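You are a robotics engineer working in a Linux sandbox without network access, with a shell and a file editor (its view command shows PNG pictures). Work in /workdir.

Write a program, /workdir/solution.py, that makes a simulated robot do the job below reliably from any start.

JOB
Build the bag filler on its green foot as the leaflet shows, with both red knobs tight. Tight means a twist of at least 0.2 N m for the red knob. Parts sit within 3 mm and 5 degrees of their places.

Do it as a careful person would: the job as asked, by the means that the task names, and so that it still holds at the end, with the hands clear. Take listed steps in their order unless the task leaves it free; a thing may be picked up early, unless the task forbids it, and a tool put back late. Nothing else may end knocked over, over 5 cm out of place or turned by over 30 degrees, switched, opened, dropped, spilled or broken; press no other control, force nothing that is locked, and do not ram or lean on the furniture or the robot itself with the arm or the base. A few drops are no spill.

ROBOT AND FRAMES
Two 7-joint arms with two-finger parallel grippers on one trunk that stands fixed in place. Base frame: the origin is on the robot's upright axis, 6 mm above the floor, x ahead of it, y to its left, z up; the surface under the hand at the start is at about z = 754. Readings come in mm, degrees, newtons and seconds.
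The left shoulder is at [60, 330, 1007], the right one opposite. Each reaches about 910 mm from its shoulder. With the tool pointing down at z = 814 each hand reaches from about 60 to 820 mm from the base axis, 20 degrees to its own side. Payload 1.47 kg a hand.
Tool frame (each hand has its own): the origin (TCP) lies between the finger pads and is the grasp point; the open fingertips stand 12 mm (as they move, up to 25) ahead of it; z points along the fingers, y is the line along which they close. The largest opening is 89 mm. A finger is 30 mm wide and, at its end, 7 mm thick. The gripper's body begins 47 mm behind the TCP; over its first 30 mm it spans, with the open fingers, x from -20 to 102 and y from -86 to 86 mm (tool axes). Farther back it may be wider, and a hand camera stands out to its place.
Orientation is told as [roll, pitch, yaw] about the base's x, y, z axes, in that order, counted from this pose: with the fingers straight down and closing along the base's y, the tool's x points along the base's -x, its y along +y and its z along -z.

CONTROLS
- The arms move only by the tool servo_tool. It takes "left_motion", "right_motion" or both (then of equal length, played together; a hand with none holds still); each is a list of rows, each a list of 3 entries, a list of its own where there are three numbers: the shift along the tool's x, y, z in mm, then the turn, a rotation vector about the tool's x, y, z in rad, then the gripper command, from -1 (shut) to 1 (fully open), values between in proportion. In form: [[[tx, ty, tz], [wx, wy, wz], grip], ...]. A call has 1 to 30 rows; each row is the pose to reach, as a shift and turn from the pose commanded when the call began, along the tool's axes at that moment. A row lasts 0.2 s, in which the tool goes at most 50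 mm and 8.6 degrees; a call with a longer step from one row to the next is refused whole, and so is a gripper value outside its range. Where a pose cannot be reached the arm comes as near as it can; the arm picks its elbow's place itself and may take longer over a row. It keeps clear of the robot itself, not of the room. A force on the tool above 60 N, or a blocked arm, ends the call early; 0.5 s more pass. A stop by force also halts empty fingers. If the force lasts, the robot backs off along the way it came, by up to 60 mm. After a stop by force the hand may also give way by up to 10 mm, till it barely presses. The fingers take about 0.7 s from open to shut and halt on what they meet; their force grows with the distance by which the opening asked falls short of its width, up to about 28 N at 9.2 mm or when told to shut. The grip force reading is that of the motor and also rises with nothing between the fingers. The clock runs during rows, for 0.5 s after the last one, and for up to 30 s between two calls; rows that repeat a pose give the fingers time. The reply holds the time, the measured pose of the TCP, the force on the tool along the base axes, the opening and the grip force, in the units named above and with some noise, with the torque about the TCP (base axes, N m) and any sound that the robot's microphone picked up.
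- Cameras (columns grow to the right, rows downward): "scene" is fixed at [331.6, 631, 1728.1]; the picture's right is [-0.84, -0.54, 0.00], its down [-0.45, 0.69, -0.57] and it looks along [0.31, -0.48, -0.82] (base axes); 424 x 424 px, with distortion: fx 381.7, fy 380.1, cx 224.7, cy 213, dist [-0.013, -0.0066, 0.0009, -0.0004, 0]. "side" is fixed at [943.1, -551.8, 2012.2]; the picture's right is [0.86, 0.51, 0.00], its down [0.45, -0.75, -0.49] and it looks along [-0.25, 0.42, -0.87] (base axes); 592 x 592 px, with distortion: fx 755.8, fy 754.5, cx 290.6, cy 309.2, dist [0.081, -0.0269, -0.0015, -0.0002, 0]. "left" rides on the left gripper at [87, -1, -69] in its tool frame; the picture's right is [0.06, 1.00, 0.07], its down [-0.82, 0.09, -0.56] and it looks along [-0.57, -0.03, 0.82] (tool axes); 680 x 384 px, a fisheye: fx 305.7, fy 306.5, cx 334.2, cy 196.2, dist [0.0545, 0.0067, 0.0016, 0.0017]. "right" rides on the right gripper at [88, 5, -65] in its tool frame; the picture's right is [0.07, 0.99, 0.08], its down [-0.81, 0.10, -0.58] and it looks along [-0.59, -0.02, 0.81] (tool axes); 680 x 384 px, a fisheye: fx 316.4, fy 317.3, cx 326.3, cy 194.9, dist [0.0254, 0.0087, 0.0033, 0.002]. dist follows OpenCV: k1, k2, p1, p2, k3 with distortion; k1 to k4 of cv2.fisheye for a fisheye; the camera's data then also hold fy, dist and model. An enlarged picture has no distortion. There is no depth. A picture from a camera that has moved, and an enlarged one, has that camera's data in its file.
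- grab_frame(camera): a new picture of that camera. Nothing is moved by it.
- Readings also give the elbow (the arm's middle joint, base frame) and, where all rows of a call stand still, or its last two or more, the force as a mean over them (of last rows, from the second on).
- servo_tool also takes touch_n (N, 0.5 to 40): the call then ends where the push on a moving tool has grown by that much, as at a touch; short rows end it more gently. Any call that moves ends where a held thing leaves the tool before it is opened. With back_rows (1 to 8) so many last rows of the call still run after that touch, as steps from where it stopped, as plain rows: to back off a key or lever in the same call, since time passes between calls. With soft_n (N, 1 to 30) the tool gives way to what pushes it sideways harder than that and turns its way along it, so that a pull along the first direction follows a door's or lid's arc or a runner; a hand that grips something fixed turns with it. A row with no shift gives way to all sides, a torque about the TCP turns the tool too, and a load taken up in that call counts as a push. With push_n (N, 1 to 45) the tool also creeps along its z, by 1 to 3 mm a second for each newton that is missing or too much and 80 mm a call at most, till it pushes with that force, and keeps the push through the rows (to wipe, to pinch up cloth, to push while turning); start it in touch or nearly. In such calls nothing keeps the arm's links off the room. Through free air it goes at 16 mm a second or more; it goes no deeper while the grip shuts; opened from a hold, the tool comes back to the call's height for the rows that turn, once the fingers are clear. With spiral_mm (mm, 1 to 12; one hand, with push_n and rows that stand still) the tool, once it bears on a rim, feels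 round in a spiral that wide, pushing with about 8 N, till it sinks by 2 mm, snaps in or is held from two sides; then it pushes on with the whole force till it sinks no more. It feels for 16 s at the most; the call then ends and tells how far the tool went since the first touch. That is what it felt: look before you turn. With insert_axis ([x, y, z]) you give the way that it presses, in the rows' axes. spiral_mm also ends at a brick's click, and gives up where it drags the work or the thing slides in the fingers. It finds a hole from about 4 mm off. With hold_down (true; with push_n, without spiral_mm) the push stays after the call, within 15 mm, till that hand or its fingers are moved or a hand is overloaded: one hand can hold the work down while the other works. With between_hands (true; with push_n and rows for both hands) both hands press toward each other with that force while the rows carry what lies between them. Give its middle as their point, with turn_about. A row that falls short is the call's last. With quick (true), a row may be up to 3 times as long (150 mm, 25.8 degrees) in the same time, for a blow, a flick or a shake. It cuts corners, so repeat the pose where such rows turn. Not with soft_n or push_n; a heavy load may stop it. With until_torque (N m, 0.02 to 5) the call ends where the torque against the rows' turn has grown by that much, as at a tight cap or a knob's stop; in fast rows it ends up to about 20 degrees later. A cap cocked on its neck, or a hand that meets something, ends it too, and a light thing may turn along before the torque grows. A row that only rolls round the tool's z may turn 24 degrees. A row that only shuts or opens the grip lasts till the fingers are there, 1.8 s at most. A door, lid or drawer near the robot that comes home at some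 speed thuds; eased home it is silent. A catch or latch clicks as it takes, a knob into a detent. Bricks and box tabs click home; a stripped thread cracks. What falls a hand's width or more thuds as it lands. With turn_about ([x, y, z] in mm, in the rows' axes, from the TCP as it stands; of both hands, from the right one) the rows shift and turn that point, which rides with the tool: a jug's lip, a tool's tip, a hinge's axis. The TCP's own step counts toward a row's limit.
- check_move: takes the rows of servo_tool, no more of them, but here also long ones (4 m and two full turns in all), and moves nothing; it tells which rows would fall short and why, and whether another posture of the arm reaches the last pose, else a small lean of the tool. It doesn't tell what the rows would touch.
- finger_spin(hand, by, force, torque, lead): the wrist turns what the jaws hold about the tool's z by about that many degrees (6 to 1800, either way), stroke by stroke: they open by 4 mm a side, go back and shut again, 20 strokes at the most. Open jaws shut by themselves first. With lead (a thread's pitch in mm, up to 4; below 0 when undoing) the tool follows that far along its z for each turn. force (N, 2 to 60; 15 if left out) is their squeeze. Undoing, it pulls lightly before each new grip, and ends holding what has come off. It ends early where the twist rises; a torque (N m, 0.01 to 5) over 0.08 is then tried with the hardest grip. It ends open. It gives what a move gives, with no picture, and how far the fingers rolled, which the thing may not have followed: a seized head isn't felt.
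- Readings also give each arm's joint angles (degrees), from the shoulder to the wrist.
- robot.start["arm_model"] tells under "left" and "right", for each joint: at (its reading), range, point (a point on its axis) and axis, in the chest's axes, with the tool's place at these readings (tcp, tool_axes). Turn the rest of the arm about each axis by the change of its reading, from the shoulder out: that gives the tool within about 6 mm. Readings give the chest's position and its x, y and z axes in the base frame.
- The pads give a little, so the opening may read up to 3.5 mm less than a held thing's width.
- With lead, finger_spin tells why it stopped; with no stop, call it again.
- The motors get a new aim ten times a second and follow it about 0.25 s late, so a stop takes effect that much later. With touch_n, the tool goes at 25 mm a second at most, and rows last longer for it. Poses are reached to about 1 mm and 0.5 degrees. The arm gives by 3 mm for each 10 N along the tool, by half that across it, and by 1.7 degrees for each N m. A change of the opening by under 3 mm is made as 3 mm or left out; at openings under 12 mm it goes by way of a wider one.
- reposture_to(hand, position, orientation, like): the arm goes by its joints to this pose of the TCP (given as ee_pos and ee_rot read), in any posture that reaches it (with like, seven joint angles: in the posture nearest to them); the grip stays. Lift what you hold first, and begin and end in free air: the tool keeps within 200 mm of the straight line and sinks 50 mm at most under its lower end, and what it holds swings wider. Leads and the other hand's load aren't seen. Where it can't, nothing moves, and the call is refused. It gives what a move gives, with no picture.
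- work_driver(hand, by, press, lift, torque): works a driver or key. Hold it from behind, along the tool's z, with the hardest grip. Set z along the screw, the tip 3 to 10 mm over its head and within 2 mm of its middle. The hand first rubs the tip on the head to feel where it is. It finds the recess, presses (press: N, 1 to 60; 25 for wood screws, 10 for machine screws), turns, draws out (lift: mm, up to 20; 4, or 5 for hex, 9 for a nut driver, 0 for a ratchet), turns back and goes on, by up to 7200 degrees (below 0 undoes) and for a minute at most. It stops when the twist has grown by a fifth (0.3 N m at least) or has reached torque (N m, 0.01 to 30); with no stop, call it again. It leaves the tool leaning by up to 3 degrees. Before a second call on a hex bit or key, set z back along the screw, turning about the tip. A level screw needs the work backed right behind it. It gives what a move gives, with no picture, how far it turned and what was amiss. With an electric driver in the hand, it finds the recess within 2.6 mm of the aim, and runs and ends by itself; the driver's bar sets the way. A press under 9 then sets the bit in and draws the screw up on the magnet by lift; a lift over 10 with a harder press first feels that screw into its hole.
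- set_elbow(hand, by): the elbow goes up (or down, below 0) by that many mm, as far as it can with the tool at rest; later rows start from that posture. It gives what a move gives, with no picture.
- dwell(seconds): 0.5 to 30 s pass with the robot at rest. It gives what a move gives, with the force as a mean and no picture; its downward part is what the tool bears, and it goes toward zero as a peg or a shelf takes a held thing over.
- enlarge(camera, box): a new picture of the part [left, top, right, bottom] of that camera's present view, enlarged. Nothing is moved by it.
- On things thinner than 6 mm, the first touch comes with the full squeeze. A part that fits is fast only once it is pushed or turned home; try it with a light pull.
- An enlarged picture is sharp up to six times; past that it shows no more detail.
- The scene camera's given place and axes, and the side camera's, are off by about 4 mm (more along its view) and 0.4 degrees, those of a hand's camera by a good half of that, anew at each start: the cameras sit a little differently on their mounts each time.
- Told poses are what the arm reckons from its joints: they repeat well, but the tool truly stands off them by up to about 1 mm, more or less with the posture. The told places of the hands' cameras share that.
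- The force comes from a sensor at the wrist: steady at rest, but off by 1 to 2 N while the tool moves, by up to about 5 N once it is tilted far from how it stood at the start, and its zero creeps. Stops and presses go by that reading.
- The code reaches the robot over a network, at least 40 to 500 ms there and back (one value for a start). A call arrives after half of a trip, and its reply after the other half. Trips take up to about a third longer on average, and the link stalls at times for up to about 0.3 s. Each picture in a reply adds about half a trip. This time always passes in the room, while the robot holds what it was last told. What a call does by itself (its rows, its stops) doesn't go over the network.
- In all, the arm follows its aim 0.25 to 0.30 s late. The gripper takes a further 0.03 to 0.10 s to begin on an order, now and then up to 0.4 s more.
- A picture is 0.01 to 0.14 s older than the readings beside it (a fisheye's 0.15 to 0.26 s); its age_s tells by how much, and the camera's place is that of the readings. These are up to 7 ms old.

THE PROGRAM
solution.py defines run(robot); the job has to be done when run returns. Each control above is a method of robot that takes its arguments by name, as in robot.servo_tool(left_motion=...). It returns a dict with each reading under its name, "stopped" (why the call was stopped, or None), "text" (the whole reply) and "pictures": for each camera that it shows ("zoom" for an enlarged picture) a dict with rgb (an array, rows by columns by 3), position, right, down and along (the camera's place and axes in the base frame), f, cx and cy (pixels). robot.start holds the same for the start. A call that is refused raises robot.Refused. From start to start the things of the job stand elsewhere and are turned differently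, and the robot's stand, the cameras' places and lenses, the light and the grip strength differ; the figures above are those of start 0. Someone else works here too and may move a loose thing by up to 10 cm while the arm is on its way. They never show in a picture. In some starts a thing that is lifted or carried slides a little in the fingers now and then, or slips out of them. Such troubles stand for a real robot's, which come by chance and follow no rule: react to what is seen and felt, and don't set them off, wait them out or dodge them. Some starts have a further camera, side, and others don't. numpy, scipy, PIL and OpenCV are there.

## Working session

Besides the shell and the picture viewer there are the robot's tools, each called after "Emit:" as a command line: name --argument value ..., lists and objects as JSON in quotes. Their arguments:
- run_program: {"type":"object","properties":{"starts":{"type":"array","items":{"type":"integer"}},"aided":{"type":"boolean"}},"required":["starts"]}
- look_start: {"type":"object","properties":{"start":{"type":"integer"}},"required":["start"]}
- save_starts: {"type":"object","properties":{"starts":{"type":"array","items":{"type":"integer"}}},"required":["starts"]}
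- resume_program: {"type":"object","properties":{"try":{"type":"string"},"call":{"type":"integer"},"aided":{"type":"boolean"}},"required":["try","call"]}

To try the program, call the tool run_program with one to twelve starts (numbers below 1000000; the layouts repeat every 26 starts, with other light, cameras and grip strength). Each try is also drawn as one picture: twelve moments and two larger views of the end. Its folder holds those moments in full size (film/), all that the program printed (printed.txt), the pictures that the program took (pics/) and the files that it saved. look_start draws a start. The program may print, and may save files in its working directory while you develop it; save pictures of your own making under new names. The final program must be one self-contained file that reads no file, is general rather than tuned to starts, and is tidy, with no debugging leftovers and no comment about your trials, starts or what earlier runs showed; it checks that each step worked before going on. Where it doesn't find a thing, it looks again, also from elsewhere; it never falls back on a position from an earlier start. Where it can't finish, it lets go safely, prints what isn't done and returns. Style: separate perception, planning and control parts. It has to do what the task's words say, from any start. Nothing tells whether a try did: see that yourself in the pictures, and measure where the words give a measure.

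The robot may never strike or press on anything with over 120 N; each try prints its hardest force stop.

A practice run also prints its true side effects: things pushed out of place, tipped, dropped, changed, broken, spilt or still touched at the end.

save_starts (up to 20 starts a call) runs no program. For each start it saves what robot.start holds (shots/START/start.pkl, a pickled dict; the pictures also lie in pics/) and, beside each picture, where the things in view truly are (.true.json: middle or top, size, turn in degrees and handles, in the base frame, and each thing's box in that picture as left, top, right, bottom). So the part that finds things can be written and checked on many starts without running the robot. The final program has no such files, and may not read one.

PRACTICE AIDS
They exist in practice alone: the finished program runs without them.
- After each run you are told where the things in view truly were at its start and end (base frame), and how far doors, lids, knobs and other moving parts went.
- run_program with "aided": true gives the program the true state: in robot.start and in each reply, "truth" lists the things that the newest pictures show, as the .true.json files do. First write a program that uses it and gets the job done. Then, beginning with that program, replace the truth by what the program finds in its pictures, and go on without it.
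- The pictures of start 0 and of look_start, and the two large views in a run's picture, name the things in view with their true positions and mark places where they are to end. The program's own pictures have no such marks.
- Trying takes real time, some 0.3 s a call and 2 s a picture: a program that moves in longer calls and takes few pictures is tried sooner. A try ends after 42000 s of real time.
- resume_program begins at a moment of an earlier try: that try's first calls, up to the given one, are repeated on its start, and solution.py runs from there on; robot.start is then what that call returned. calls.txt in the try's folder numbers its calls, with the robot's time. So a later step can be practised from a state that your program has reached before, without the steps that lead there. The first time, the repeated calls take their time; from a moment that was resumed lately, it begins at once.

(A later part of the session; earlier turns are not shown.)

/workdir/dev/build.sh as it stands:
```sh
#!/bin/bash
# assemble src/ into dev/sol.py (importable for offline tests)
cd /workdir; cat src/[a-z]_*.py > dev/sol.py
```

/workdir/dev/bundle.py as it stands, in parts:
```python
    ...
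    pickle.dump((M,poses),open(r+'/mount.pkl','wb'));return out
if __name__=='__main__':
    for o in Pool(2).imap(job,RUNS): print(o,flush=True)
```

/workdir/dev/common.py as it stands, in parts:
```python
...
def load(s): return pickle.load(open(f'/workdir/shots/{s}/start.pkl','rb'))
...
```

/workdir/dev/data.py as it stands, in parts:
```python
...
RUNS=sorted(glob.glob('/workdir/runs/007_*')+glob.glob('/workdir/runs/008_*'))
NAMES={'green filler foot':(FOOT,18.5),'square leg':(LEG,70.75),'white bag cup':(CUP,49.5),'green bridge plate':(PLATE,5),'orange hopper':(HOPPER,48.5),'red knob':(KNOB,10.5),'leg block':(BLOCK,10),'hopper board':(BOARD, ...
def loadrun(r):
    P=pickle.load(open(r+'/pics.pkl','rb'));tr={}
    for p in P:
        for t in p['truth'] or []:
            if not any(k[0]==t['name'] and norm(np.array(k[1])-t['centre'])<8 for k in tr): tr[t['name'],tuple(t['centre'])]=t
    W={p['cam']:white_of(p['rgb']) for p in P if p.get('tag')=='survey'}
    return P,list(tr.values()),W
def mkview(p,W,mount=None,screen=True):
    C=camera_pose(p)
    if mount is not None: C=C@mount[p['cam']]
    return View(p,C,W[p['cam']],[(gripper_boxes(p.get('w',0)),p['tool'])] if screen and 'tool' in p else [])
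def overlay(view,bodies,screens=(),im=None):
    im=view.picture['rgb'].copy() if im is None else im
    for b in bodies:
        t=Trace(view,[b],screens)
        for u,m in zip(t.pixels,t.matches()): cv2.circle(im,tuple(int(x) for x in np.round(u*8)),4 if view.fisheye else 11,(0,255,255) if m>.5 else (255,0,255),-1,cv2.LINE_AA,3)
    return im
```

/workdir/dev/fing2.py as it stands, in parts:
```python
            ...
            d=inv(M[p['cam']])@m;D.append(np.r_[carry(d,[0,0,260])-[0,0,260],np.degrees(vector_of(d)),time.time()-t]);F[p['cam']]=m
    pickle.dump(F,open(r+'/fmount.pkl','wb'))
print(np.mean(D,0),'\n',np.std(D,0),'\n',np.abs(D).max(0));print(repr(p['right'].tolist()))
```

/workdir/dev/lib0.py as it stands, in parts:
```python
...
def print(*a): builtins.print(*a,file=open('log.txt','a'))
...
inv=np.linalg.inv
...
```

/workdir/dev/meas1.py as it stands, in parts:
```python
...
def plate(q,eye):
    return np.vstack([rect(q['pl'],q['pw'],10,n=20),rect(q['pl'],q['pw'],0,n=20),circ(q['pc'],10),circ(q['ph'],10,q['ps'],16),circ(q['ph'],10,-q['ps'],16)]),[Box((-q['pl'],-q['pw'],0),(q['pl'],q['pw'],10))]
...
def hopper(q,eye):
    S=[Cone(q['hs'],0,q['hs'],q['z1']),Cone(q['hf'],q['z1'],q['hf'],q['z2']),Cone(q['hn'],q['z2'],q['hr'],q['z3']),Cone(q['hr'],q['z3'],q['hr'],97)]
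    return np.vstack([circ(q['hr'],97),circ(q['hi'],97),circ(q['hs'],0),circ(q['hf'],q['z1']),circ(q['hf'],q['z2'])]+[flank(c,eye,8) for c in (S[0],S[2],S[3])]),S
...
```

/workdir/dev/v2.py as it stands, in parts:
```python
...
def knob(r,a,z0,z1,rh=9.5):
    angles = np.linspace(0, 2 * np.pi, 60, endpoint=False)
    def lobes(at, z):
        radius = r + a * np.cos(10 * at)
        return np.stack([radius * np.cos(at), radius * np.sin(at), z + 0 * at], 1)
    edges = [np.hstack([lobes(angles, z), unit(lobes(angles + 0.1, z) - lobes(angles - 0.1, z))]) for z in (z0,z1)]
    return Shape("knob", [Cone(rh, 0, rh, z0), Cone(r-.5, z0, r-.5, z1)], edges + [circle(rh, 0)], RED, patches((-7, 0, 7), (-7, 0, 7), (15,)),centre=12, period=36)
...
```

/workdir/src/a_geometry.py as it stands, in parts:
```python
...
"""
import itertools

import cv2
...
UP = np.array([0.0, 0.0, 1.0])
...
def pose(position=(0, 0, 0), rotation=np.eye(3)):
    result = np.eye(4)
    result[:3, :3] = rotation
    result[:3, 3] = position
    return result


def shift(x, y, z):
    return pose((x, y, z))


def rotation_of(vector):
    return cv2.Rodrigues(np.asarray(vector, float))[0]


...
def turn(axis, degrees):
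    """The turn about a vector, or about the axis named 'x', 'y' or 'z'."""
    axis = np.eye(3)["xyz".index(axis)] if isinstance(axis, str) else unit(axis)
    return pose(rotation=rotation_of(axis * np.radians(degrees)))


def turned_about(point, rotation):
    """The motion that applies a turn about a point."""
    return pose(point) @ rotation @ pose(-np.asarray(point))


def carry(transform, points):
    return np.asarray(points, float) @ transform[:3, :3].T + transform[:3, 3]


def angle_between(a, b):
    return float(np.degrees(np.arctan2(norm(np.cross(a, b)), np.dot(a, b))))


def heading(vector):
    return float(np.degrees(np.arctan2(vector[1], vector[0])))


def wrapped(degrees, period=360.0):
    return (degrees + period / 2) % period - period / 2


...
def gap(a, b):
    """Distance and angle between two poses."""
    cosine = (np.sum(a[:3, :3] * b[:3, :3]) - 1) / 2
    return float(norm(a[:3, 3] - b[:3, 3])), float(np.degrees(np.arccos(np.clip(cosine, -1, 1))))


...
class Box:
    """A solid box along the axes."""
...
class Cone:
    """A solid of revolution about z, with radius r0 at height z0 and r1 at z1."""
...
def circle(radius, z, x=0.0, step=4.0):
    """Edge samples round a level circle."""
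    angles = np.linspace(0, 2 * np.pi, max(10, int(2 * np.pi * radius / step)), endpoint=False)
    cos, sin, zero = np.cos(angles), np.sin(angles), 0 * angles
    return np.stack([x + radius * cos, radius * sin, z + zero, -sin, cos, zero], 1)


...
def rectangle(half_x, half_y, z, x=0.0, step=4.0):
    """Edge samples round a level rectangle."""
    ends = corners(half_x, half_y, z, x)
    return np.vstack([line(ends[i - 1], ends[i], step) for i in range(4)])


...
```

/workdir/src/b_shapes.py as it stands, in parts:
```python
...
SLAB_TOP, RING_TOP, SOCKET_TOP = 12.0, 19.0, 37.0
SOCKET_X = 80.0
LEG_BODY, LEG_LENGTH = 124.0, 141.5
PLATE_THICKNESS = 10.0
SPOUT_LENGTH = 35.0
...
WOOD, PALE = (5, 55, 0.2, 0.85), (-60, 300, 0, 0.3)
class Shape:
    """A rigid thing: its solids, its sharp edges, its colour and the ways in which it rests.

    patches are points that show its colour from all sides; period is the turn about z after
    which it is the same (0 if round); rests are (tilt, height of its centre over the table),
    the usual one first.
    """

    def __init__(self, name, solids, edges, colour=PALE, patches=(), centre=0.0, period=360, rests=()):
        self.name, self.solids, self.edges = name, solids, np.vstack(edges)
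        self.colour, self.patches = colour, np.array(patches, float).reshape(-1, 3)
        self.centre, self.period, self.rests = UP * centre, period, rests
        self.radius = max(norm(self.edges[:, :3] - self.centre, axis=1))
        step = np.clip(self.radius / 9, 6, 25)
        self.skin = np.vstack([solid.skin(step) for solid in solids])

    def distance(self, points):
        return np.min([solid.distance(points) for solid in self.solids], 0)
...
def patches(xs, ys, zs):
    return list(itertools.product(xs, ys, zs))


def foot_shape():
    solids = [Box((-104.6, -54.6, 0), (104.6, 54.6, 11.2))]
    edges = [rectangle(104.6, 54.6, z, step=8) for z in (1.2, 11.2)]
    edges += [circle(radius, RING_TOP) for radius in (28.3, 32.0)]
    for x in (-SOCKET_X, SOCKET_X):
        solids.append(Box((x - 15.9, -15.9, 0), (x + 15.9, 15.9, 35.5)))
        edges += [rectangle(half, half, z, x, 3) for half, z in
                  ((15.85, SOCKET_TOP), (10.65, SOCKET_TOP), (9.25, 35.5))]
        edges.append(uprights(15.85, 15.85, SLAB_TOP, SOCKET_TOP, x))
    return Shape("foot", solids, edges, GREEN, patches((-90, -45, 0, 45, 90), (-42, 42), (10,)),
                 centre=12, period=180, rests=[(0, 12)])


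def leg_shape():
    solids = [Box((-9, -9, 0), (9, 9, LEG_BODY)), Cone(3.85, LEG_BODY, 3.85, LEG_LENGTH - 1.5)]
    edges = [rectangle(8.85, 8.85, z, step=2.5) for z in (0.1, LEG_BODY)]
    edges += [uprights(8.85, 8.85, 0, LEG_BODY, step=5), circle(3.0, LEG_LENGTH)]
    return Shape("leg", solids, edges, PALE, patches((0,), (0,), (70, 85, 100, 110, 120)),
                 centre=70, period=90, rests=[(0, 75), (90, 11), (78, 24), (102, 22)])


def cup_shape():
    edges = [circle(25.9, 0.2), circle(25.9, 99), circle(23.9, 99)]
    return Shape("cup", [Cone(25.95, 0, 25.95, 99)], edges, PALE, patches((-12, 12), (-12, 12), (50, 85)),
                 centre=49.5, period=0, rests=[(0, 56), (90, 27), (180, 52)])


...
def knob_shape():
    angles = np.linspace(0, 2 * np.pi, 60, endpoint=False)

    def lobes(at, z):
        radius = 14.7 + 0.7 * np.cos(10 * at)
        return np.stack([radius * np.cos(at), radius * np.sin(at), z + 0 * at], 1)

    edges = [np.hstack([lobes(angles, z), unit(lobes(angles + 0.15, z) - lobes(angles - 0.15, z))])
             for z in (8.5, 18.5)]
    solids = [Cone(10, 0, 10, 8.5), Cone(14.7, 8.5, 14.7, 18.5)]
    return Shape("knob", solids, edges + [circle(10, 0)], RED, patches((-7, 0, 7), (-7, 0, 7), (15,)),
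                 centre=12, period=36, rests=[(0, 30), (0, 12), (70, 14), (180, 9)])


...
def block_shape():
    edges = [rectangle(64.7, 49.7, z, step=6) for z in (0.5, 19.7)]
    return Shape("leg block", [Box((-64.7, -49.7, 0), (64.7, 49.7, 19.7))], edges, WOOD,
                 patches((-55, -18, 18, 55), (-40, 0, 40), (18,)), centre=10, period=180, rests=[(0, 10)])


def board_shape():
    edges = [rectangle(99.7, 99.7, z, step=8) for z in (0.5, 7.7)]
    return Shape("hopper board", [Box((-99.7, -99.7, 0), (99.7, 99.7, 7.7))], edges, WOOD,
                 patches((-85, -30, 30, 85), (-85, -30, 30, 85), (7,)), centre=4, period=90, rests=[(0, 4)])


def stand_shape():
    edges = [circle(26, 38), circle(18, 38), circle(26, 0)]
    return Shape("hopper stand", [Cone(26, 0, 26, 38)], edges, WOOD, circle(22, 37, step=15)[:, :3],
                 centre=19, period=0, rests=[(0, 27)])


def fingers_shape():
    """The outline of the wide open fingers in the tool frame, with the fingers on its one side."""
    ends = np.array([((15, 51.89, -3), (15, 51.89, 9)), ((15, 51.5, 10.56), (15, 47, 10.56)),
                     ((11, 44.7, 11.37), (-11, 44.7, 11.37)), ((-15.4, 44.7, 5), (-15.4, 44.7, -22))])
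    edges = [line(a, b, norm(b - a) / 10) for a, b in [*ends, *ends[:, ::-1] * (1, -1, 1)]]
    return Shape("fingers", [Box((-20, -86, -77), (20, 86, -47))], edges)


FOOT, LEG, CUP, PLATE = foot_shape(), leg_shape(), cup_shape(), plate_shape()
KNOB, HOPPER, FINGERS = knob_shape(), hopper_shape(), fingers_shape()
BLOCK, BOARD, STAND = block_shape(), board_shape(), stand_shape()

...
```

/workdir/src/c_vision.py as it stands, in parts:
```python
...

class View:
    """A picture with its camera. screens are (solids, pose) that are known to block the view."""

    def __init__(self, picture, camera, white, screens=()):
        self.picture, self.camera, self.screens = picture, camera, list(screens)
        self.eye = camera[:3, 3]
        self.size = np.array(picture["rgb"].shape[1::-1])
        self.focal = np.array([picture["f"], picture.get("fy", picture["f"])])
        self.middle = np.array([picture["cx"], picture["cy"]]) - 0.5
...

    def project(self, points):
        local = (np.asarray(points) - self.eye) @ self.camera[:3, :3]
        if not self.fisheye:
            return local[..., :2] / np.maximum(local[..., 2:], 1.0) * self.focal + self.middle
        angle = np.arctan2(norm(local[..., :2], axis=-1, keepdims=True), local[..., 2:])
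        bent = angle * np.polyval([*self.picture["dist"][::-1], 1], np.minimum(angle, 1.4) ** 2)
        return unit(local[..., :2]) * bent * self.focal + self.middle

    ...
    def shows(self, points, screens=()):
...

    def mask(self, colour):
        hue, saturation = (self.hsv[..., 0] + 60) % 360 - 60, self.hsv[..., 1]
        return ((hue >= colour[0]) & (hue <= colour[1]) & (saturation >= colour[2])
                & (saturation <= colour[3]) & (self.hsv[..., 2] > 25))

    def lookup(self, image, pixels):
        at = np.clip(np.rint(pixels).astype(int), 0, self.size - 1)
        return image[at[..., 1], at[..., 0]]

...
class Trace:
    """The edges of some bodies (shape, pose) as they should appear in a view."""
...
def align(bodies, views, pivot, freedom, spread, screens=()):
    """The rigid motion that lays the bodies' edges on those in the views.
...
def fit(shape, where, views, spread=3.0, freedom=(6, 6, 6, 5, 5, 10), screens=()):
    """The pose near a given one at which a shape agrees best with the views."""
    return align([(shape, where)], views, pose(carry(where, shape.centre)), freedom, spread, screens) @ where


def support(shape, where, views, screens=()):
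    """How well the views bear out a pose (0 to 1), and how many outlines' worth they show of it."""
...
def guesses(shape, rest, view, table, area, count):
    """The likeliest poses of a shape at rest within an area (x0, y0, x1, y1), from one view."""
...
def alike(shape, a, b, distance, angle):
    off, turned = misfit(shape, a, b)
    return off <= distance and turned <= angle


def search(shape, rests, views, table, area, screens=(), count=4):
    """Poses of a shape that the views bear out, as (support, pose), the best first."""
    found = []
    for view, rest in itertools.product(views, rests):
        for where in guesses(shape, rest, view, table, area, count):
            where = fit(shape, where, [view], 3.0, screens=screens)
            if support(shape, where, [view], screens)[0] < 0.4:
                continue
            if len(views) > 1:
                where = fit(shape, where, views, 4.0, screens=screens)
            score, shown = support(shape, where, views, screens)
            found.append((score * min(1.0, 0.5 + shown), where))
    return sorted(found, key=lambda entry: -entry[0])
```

View /workdir/dev/z.jpg

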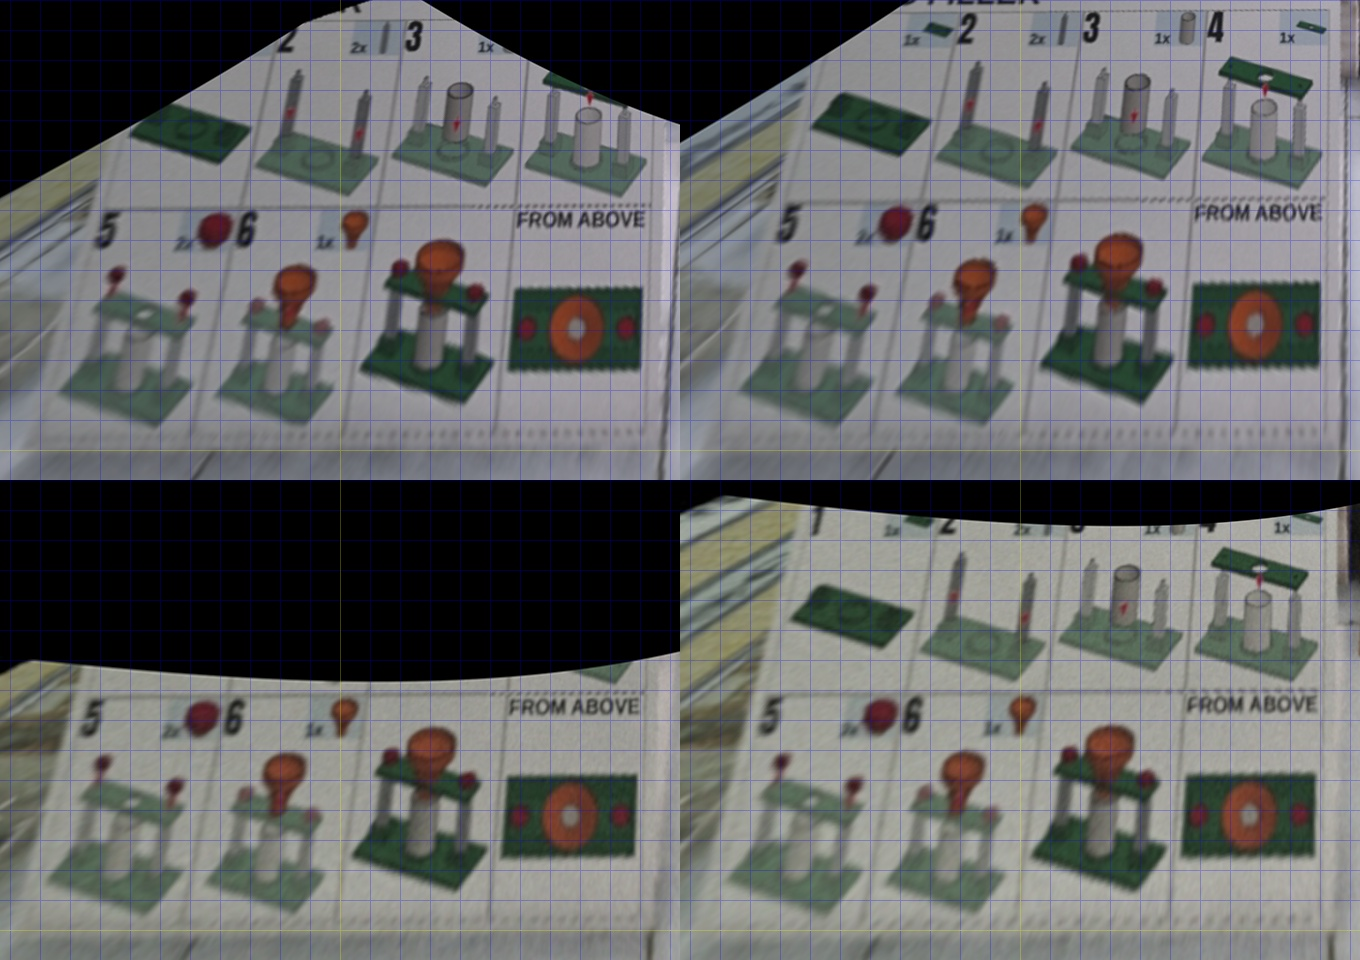

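```bash
cd /workdir && python - <<'E'
import re
s=open('src/a_geometry.py').read()
s=s.replace("import itertools\n","import functools\nimport itertools\nfrom collections import namedtuple\n")
s=s.replace('''def rotation_of(''','''def raised(where, height):
    return shift(0, 0, height) @ where


def rotation_of(''')
open('src/a_geometry.py','w').write(s)

s=open('src/b_shapes.py').read()
s=s.replace('''    the usual one first.
    """

    def __init__(self, name, solids, edges, colour=PALE, patches=(), centre=0.0, period=360, rests=()):
        self.name, self.solids, self.edges = name, solids, np.vstack(edges)''','''    the usual one first; twins are motions after which it looks much the same.
    """

    def __init__(self, name, solids, edges, colour=PALE, patches=(), centre=0.0, period=360, rests=(), twins=()):
        self.name, self.solids, self.edges, self.twins = name, solids, np.vstack(edges), twins''')
s=s.replace("        step = np.clip(self.radius / 9, 6, 25)\n        self.skin = np.vstack([solid.skin(step) for solid in solids])","        self.skin = np.vstack([solid.skin(9) for solid in solids])")
s=s.replace('''def foot_shape():''','''def flipped(z):
    return turned_about(UP * z, turn("y", 180))


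def foot_shape():''')
s=s.replace("centre=70, period=90, rests=[(0, 75), (90, 11), (78, 24), (102, 22)])","centre=70, period=90, rests=[(0, 75), (90, 11), (78, 24), (102, 22)],\n                 twins=[turn(\"z\", 30), turn(\"z\", 60), flipped(LEG_BODY / 2)])")
s=s.replace("rests=[(0, 56), (90, 27), (180, 52)])","rests=[(0, 54), (90, 27), (180, 52)], twins=[flipped(49.5)])")
s=s.replace("14.7 + 0.7","15.35 + 0.7").replace("angles + 0.15, z) - lobes(angles - 0.15","angles + 0.1, z) - lobes(angles - 0.1").replace("for z in (8.5, 18.5)]","for z in (8.9, 19.1)]")
s=s.replace("[Cone(10, 0, 10, 8.5), Cone(14.7, 8.5, 14.7, 18.5)]","[Cone(9, 0, 9, 8.9), Cone(15, 8.9, 15, 19.1)]").replace("[circle(10, 0)]","[circle(9, 0)]")
s=s.replace("rests=[(0, 30), (0, 12), (70, 14), (180, 9)])","rests=[(0, 30), (0, 12), (54, 14), (90, 15), (180, 9)],\n                 twins=[turn(\"z\", 12), turn(\"z\", 24)])")
a=s.index("def stand_shape");b=s.index("def fingers_shape")
s=s[:a]+'''def fittings_shape():
    """The hopper's stand and the plate's rails, in the frame of the board that bears them."""
    solids = [Box((-48 - a, 45 - b, 8), (-48 + a, 45 + b, 46)) for a, b in ((27.5, 11), (21, 21), (11, 27.5))]
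    solids += [Box((x - 5, -98, 8), (x + 5, -42, 18)) for x in (-50, 50)]
    edges = [circle(radius, 46, -48) + (0, 45, 0, 0, 0, 0) for radius in (19, 27.5)]
    edges += [rectangle(5, 28, 18, x) + (0, -70, 0, 0, 0, 0) for x in (-50, 50)]
    return Shape("board's fittings", solids, edges, WOOD)


'''+s[b:]
s=s.replace("BLOCK, BOARD, STAND = block_shape(), board_shape(), stand_shape()","BLOCK, BOARD, FITTINGS = block_shape(), board_shape(), fittings_shape()")
open('src/b_shapes.py','w').write(s)

s=open('src/c_vision.py').read()
a=s.index("class View:");b=s.index("    def project(")
s=s[:a]+'''class Camera:
    """A picture's lens at some pose. screens are (solids, pose) that are known to block its view."""

    def __init__(self, picture, camera, screens=()):
        self.picture, self.camera, self.screens = picture, camera, list(screens)
        self.eye = camera[:3, 3]
        self.size = np.array(picture["rgb"].shape[1::-1])
        self.focal = np.array([picture["f"], picture.get("fy", picture["f"])])
        self.middle = np.array([picture["cx"], picture["cy"]]) - 0.5
        self.fisheye = picture.get("model") == "fisheye"

'''+s[b:]
s=s.replace('''    def mask(self, colour):''','''
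class View(Camera):
    """A picture with its camera, made ready for finding colours and edges."""

    def __init__(self, picture, camera, white, screens=()):
        super().__init__(picture, camera, screens)
        rgb = cv2.GaussianBlur(picture["rgb"].astype(np.float32), (0, 0), 0.6 if self.fisheye else 1.0)
        self.hsv = cv2.cvtColor((rgb / white).astype(np.float32), cv2.COLOR_RGB2HSV)
        self.slopes = [cv2.Sobel(rgb, -1, *order) / 8 for order in ((1, 0), (0, 1))]
        steepness = np.hypot(*[norm(slope, axis=-1) for slope in self.slopes])
        self.faintest = max(0.7, 1.6 * float(np.median(steepness[rgb.max(-1) >= min(60, rgb.mean())])))
        self._distances, self._masks = None, {}

    def mask(self, colour):''')
s=s.replace('''        hue, saturation = (self.hsv[..., 0] + 60) % 360 - 60, self.hsv[..., 1]
        return ((hue >= colour[0]) & (hue <= colour[1]) & (saturation >= colour[2])
                & (saturation <= colour[3]) & (self.hsv[..., 2] > 25))
''','''        if colour not in self._masks:
            hue, saturation = (self.hsv[..., 0] + 60) % 360 - 60, self.hsv[..., 1]
            self._masks[colour] = ((hue >= colour[0]) & (hue <= colour[1]) & (saturation >= colour[2])
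                                   & (saturation <= colour[3]) & (self.hsv[..., 2] > 25))
        return self._masks[colour]
''')
a=s.index("def search(")
s=s[:a]+'''def rating(shape, where, views, screens=()):
    """The support of a pose, lessened where little of the shape shows."""
    score, shown = support(shape, where, views, screens)
    return score * min(1.0, 0.5 + shown)


def search(shape, rest, views, table, area, screens=()):
    """Poses of a shape at rest that the views suggest, as (rating, pose)."""
    found = []
    for view in views:
        for where in guesses(shape, rest, view, table, area, 4):
            where = fit(shape, where, [view], 3.0, screens=screens)
            if support(shape, where, [view], screens)[0] >= 0.4:
                where = fit(shape, where, views, 4.0, screens=screens)
                found.append((rating(shape, where, views, screens), where))
    return found


def front_edge(views, table):
    """The table's front edge as a pose whose x points onto the table: the clearest step in colour."""
    best = (0.0, shift(380, 0, table))
    depths, lengths = np.arange(180.0, 500, 3), np.arange(-420.0, 421, 20)
    grid = np.array(patches(depths, lengths, (0,))).reshape(len(depths), -1, 3)
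    for yaw in range(-40, 41):
        points = carry(shift(0, 0, table) @ turn("z", yaw), grid)
        steps = []
        for view in views:
            light = np.log(view.lookup(view.hsv[..., 2], view.project(points)) + 20)
            shown = view.shows(points.reshape(-1, 3)).reshape(light.shape)
            near, far = light[5:-3] - light[3:-5], light[8:] - light[:-8]
            step = np.minimum(abs(near), abs(far)) * (near * far > 0)
            steps.append(((np.minimum(step, 0.1) - 0.03) * (shown[8:] & shown[:-8])).sum(1))
        total = np.sum(steps, 0)
        if total.max() > best[0]:
            best = (total.max(), turn("z", yaw) @ shift(depths[4 + total.argmax()], 0, table))
    return best[1]


'''
open('src/c_vision.py','w').write(s)
E
cat > src/d_scene.py <<'E'
# =============================================================================================
# Perception: what is where
# =============================================================================================

WORK_AREA = (330, -600, 990, 600)
INVENTORY = {FOOT: 1, HOPPER: 1, PLATE: 1, BLOCK: 1, KNOB: 2, LEG: 2, BOARD: 1, CUP: 1}
SURE, LIKELY, POSSIBLE = 0.62, 0.5, 0.33

# The leaflet's steps: the part, its place on the foot, and how deep it goes in to get there.
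Step = namedtuple("Step", "name shape place depth")
PLATE_SEAT = SLAB_TOP + LEG_BODY
PLATE_TOP = PLATE_SEAT + PLATE_THICKNESS
FREE_THREAD = SLAB_TOP + LEG_LENGTH - PLATE_TOP
STEPS = [Step("first leg", LEG, (SOCKET_X, 0, SLAB_TOP), SOCKET_TOP - SLAB_TOP),
         Step("second leg", LEG, (-SOCKET_X, 0, SLAB_TOP), SOCKET_TOP - SLAB_TOP),
         Step("cup", CUP, (0, 0, SLAB_TOP), RING_TOP - SLAB_TOP),
         Step("bridge plate", PLATE, (0, 0, PLATE_SEAT), LEG_LENGTH - LEG_BODY),
         Step("first knob", KNOB, (SOCKET_X, 0, PLATE_TOP), FREE_THREAD),
         Step("second knob", KNOB, (-SOCKET_X, 0, PLATE_TOP), FREE_THREAD),
         Step("hopper", HOPPER, (0, 0, PLATE_TOP - SPOUT_LENGTH), SPOUT_LENGTH)]


class Thing:
    """A shape at a pose; tight tells of a knob that its twist has been felt."""

    def __init__(self, shape, where):
        self.shape, self.pose, self.tight = shape, where, False

    @property
    def centre(self):
        return carry(self.pose, self.shape.centre)

    @property
    def skin(self):
        return carry(self.pose, self.shape.skin)

    def distance(self, points):
        return self.shape.distance(carry(inv(self.pose), points))


class Scene:
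    """The table and the things on it, as last seen."""

    def __init__(self):
        self.table, self.edge = 760.0, None
        self.things, self.mistaken, self.bare_spots = [], [], []

    def all(self, shape):
        return [thing for thing in self.things if thing.shape is shape]

    @property
    def foot(self):
        return self.all(FOOT)[0]

    def others(self, *left_out):
        return [thing for thing in self.things if thing not in left_out]

    def screens(self, *left_out):
        return [(thing.shape.solids, thing.pose) for thing in self.others(*left_out)]

    def part_at(self, step):
        """The part that sits at a step's place, if any. A knob may still be high on its stud."""
        for foot, thing in itertools.product(self.all(FOOT), self.all(step.shape)):
            offset = inv(foot.pose @ pose(step.place)) @ thing.pose
            *aside, height = carry(offset, step.shape.centre) - step.shape.centre
            allowed = FREE_THREAD + 2 if step.shape is KNOB else 2.5
            if norm(aside) < 4.5 and -3 < height < allowed and angle_between(UP, offset[:3, 2]) < 5:
                return thing
        return None

    def built(self):
        """The foot and the parts that are in their places."""
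        return self.all(FOOT) + [thing for thing in map(self.part_at, STEPS) if thing]

    def loose(self, shape):
        return [thing for thing in self.others(*self.built()) if thing.shape is shape]

    def open_steps(self):
        parts = map(self.part_at, STEPS)
        return [step for step, part in zip(STEPS, parts) if not part or (step.shape is KNOB and not part.tight)]

    def target(self, step):
        """Where a step's part has to go, by the parts that it goes onto."""
        nominal = self.foot.pose @ pose(step.place)
        if step.shape in (LEG, CUP):
            return nominal
        if step.shape is HOPPER:
            return pose(carry(self.all(PLATE)[0].pose, UP * (PLATE_THICKNESS - SPOUT_LENGTH)), nominal[:3, :3])
        tips = [carry(self.part_at(leg).pose, UP * LEG_LENGTH) for leg in STEPS[:2]]
        if step.shape is PLATE:
            return shift(*np.mean(tips, 0)[:2], nominal[2, 3]) @ turn("z", heading(tips[0] - tips[1]))
        return shift(*tips[0 if step.place[0] > 0 else 1][:2], nominal[2, 3])

    def forget(self, thing):
        """Drops a thing that a close look did not show where it was thought to be."""
        self.things.remove(thing)
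        self.mistaken.append(thing)

    def refit(self, thing, views, spread=4.0, freedom=(6, 6, 6, 5, 5, 10), twins=()):
        """Moves a thing to where the views show it, if they do; returns its rating."""
        screens = self.screens(thing)
        poses = [fit(thing.shape, thing.pose @ twin, views, spread, freedom, screens) for twin in (np.eye(4), *twins)]
        poses.append(fit(thing.shape, thing.pose, views, 0.6, freedom, screens))
        ratings = [rating(thing.shape, where, views, screens) for where in poses]
        if max(ratings) >= LIKELY:
            thing.pose = poses[int(np.argmax(ratings))]
        return max(ratings)

    def refit_built(self, views, freedom, spread):
        """Moves all that is built, as one piece, to where the views show it; returns the support."""
        built = self.built()
        bodies, screens = [(thing.shape, thing.pose) for thing in built], self.screens(*built)
        motion = align(bodies, views, pose(self.foot.centre), freedom, spread, screens)
        for thing in built:
            thing.pose = motion @ thing.pose
        traces = [Trace(view, [(thing.shape, thing.pose) for thing in built], screens) for view in views]
        matches = np.concatenate([trace.matches() for trace in traces])
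        return (matches.sum() + 10 * SURE) / (len(matches) + 10)

    def survey(self, views):
        """Finds all things in wide views, first where they were, then anywhere on the table."""
        mounted = [(thing, inv(self.foot.pose) @ thing.pose) for thing in self.built()[1:]]
        for shape in INVENTORY:
            self._seek(shape, self.loose(shape) if shape is not FOOT else self.all(FOOT), views)
            if shape is FOOT and self.all(FOOT):
                self._level_foot()
                for thing, place in mounted:
                    thing.pose = self.foot.pose @ place
        self._add_fittings(views)
        if self.edge is None:
            self.edge = front_edge(views, self.table)
        self._find_bare_spots(views)

    def _seek(self, shape, known, views):
        self.things = self.others(*known)
        screens = self.screens()
        poses = [fit(shape, thing.pose, views, 2.0, screens=screens) for thing in known]
        found = [(rating(shape, where, views, screens) + 0.1, where) for where in poses]
        self._accept(shape, found, SURE)
        for rest in shape.rests:
            if len(self.all(shape)) < INVENTORY[shape]:
                found += search(shape, rest, views, self.table, WORK_AREA, screens)
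                self._accept(shape, found, SURE)
        self._accept(shape, found, POSSIBLE)

    def _accept(self, shape, found, least):
        """Takes the best rated poses that stand on something and lie within nothing else."""
        doubted = [thing.pose for thing in self.mistaken if thing.shape is shape]
        found = [(score - 0.12 * sum(alike(shape, where, other, 10, 15) for other in doubted), where)
                 for score, where in found]
        depth = -shape.distance(shape.centre)
        for score, where in sorted(found, key=lambda entry: -entry[0]):
            thing = Thing(shape, where)
            apart = all(other.distance(thing.centre) > 0.7 * depth for other in self.things)
            if (score >= least and len(self.all(shape)) < INVENTORY[shape] and apart
                    and -12 < thing.skin[:, 2].min() - self.table < 45):
                self.things.append(thing)

    def _level_foot(self):
        """Sets the foot flat with its x away from the robot, and takes the table's height from it."""
        self.table = self.foot.pose[2, 3]
        self.foot.pose = pose(self.foot.pose[:3, 3]) @ turn("z", wrapped(heading(self.foot.pose[:3, 0]), 180))

    def _add_fittings(self, views):
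        """The board is square: its fittings are turned the way that the views and the parts suggest."""
        known = self.all(FITTINGS)
        self.things = self.others(*known)

        def evidence(where):
            signs = [norm(carry(where, (0, -70, 23)) - plate.centre) < 50 for plate in self.all(PLATE)]
            signs += [norm(carry(where, (-48, 45, 71)) - hopper.centre) < 8 for hopper in self.all(HOPPER)]
            signs += [gap(where, thing.pose)[1] < 45 for thing in known]
            return rating(FITTINGS, where, views, self.screens()) + 0.3 * sum(signs)

        for board in self.all(BOARD):
            turns = [board.pose @ turn("z", yaw) for yaw in range(0, 360, 90)]
            self.things.append(Thing(FITTINGS, max(turns, key=evidence)))

    def _find_bare_spots(self, views):
        """Places well within the table round which some view shows nothing but its white top."""
        around = np.vstack([circle(radius, 0, step=12)[:, :3] for radius in (15, 35, 55, 75)])

        def bare(view, points):
            pixels = view.project(points)
            light = view.lookup(view.hsv[..., 2], pixels)
            plain = view.lookup(view.mask(PALE), pixels) & (abs(light - np.median(light)) < 0.25 * np.median(light))
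            return (plain & view.shows(points)).mean() > 0.93

        spots = np.array(patches(range(380, 700, 30), range(-450, 451, 30), (self.table,)))
        self.bare_spots = [spot for spot in spots if carry(inv(self.edge), spot)[0] > 90
                           and any(bare(view, spot + around) for view in views)]


E
dev/build.sh; cd dev; cat > t2.py <<'E'
from data import *
from multiprocessing import Pool
def job(r):
    P,tr,W=loadrun(r);M=pickle.load(open(r+'/fmount.pkl','rb'));V=[mkview(p,W,M) for p in P if p.get('tag') in('survey','survey2') and 'tool' in p]
    t0=time.time();S=Scene();S.survey(V);out=f'{r[-2:]} {time.time()-t0:.0f}s'
    for nm,(sh,cz) in NAMES.items():
        T=[t for t in tr if t['name']==nm];out+=' '+sh.name[-5:]
        for t in S.all(sh): out+=f' {rating(sh,t.pose,V,S.screens(t)):.2f}/{min(norm(carry(t.pose,[0,0,cz])-u["centre"]) for u in T):.0f}'
    b=[t for t in tr if 'board' in t['name']][0]
    out+=f' fit {[round(wrapped(heading(t.pose[:3,0])-b["yaw"])) for t in S.all(FITTINGS)]} edge {carry(inv(S.edge),S.foot.centre)[0]:.0f} spots {len(S.bare_spots)}'
    v=V[0];im=overlay(v,[(t.shape,t.pose) for t in S.things])
    for u in v.project(carry(S.edge,patches((0,),range(-600,600,15),(0,)))): cv2.circle(im,tuple(u.astype(int).tolist()),2,(255,0,0),-1)
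    for s in S.bare_spots: cv2.circle(im,tuple(v.project(s).astype(int).tolist()),2,(0,0,255),-1)
    return out,im
if __name__=='__main__':
    ims=[]
    for o,im in Pool(2).imap(job,RUNS[5:]): print(o,flush=True);ims.append(cv2.resize(im,(510,288),interpolation=cv2.INTER_AREA))
    cv2.imwrite('z.jpg',np.vstack([np.hstack(ims[i:i+3]) for i in range(0,12,3)])[:,:,::-1])
E
time python t2.py
```

```text
53 83s foot 0.82/2 leg 0.69/2 0.65/3 cup 0.62/4 plate 0.88/2 opper 0.70/2 knob 0.82/3 0.80/2 block 0.84/2 board 0.89/2 fit [0] edge 348 spots 118
55 87s foot 0.80/1 leg 0.77/5 0.70/1 cup 0.64/2 plate 0.90/2 opper 0.67/2 knob 0.85/1 0.74/1 block 0.88/1 board 0.91/2 fit [1] edge 355 spots 128
56 118s foot 0.74/2 leg 0.64/326 0.63/2 cup 0.64/4 plate 0.60/5 opper 0.61/6 knob 0.77/2 0.67/2 block 0.73/2 board 0.92/4 fit [0] edge 368 spots 113
57 42s foot 0.72/1 leg 0.69/2 0.66/1 cup 0.64/3 plate 0.83/3 opper 0.62/2 knob 0.77/2 0.78/1 block 0.77/1 board 0.87/2 fit [0] edge 336 spots 98
59 103s foot 0.74/1 leg 0.73/1 0.67/1 cup 0.62/1065 plate 0.78/4 opper 0.62/4 knob 0.86/1 0.81/1 block 0.86/2 board 0.87/5 fit [0] edge 84 spots 8
61 223s foot 0.71/2 leg 0.66/1 0.63/2 cup 0.62/4 plate 0.83/3 opper 0.62/3 knob 0.77/3 0.68/4 block 0.83/2 board 0.90/2 fit [0] edge 416 spots 79
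62 86s foot 0.73/2 leg 0.72/4 0.75/4 cup 0.79/6 plate 0.87/1 opper 0.66/2 knob 0.74/3 0.71/4 block 0.78/3 board 0.92/2 fit [0] edge 380 spots 129
63 86s foot 0.75/2 leg 0.69/2 0.67/1 cup 0.66/566 plate 0.93/1 opper 0.66/1 knob 0.74/2 0.71/3 block 0.75/3 board 0.89/1 fit [0] edge 374 spots 140
67 135s foot 0.76/1 leg 0.74/3 0.62/1 cup 0.69/2 plate 0.82/2 opper 0.65/3 knob 0.84/1 0.75/1 block 0.88/1 board 0.87/2 fit [1] edge 349 spots 139
69 82s foot 0.76/3 leg 0.74/3 0.76/3 cup 0.64/185 plate 0.97/3 opper 0.70/2 knob 0.78/3 0.76/2 block 0.82/3 board 0.85/3 fit [0] edge 351 spots 136
74 43s foot 0.73/2 leg 0.66/4 0.66/3 cup 0.63/3 plate 0.67/5 opper 0.59/4 knob 0.80/2 0.69/1 block 0.81/2 board 0.81/4 fit [0] edge 334 spots 120
Still running in the background as job /tmp/bash_jobs.1000/31743afc955a (pid 2376).
```

View /workdir/dev/z.jpg

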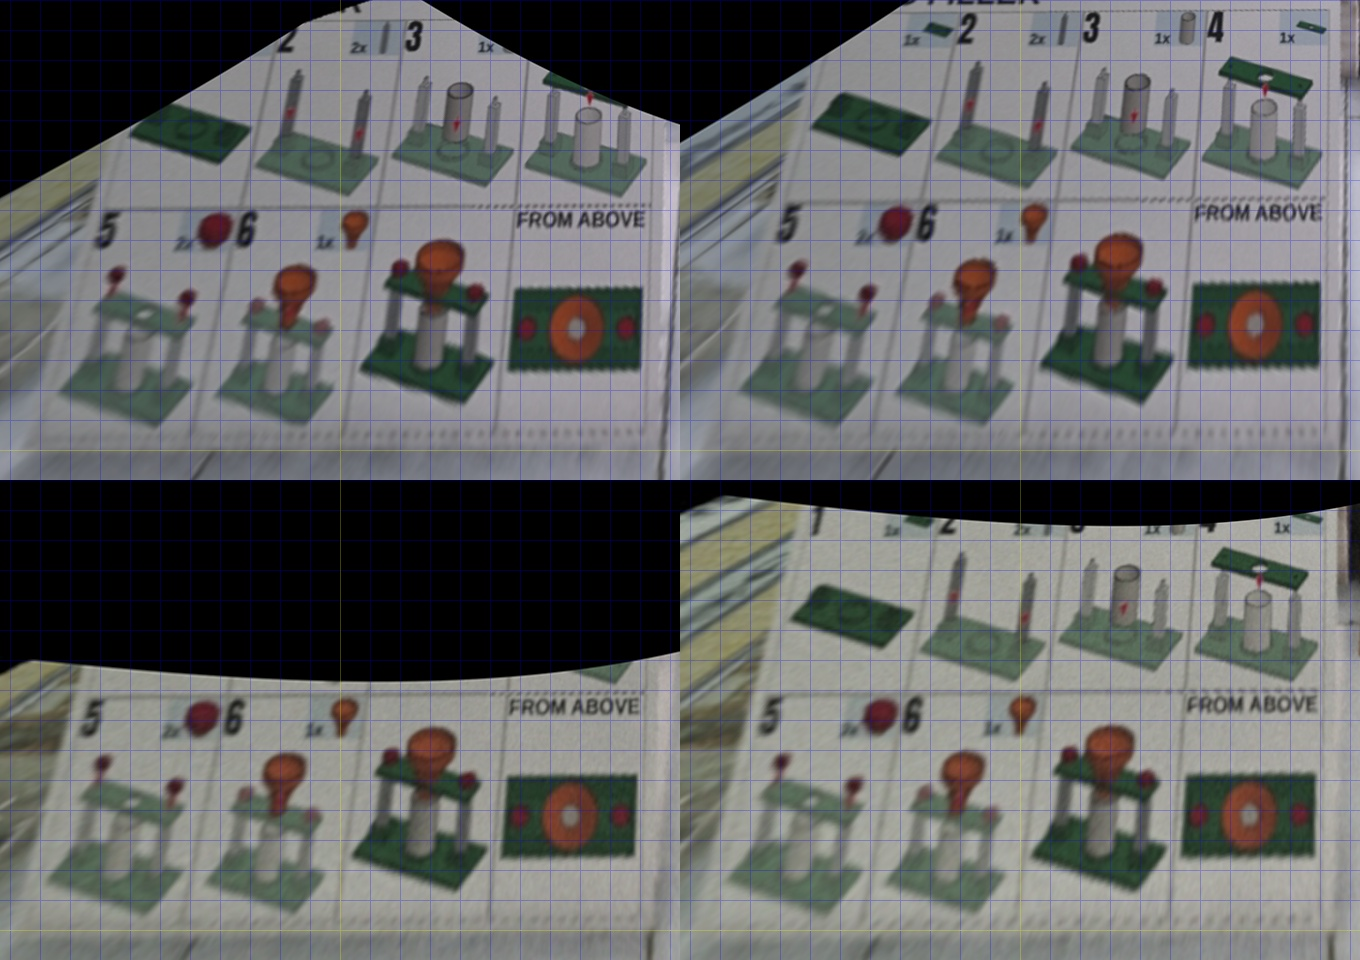

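```bash
while [ ! -f /tmp/bash_jobs.1000/31743afc955a/rc ]; do sleep 3; done; tail -1 /tmp/bash_jobs.1000/31743afc955a/stdout; df -h /workdir | tail -1; du -sh /workdir/runs; ls /workdir/runs/008_start53/pics | head; cat /workdir/runs/008_start53/calls.txt | head -12 | cut -c1-200
```

```text
76 155s foot 0.76/1 leg 0.59/2 0.57/302 cup 0.68/5 plate 0.92/1 opper 0.50/2 knob 0.66/1 0.69/379 block 0.67/1 board 0.85/1 fit [-1] edge 318 spots 94
/dev/vda        252G  2.3G   79G   3% /
867M	/workdir/runs
000_left.json
000_left.png
000_right.json
000_right.png
000_scene.json
000_scene.png
000_side.json
000_side.png
009_left.json
009_left.png
1 0.8 s servo_tool
2 5.1 s servo_tool
3 8.7 s servo_tool
4 9.6 s servo_tool
5 13.8 s servo_tool
6 17.1 s servo_tool
7 17.2 s grab_frame
8 17.4 s enlarge
9 19.3 s servo_tool
10 20.3 s servo_tool
11 20.4 s enlarge
12 20.6 s grab_frame
```

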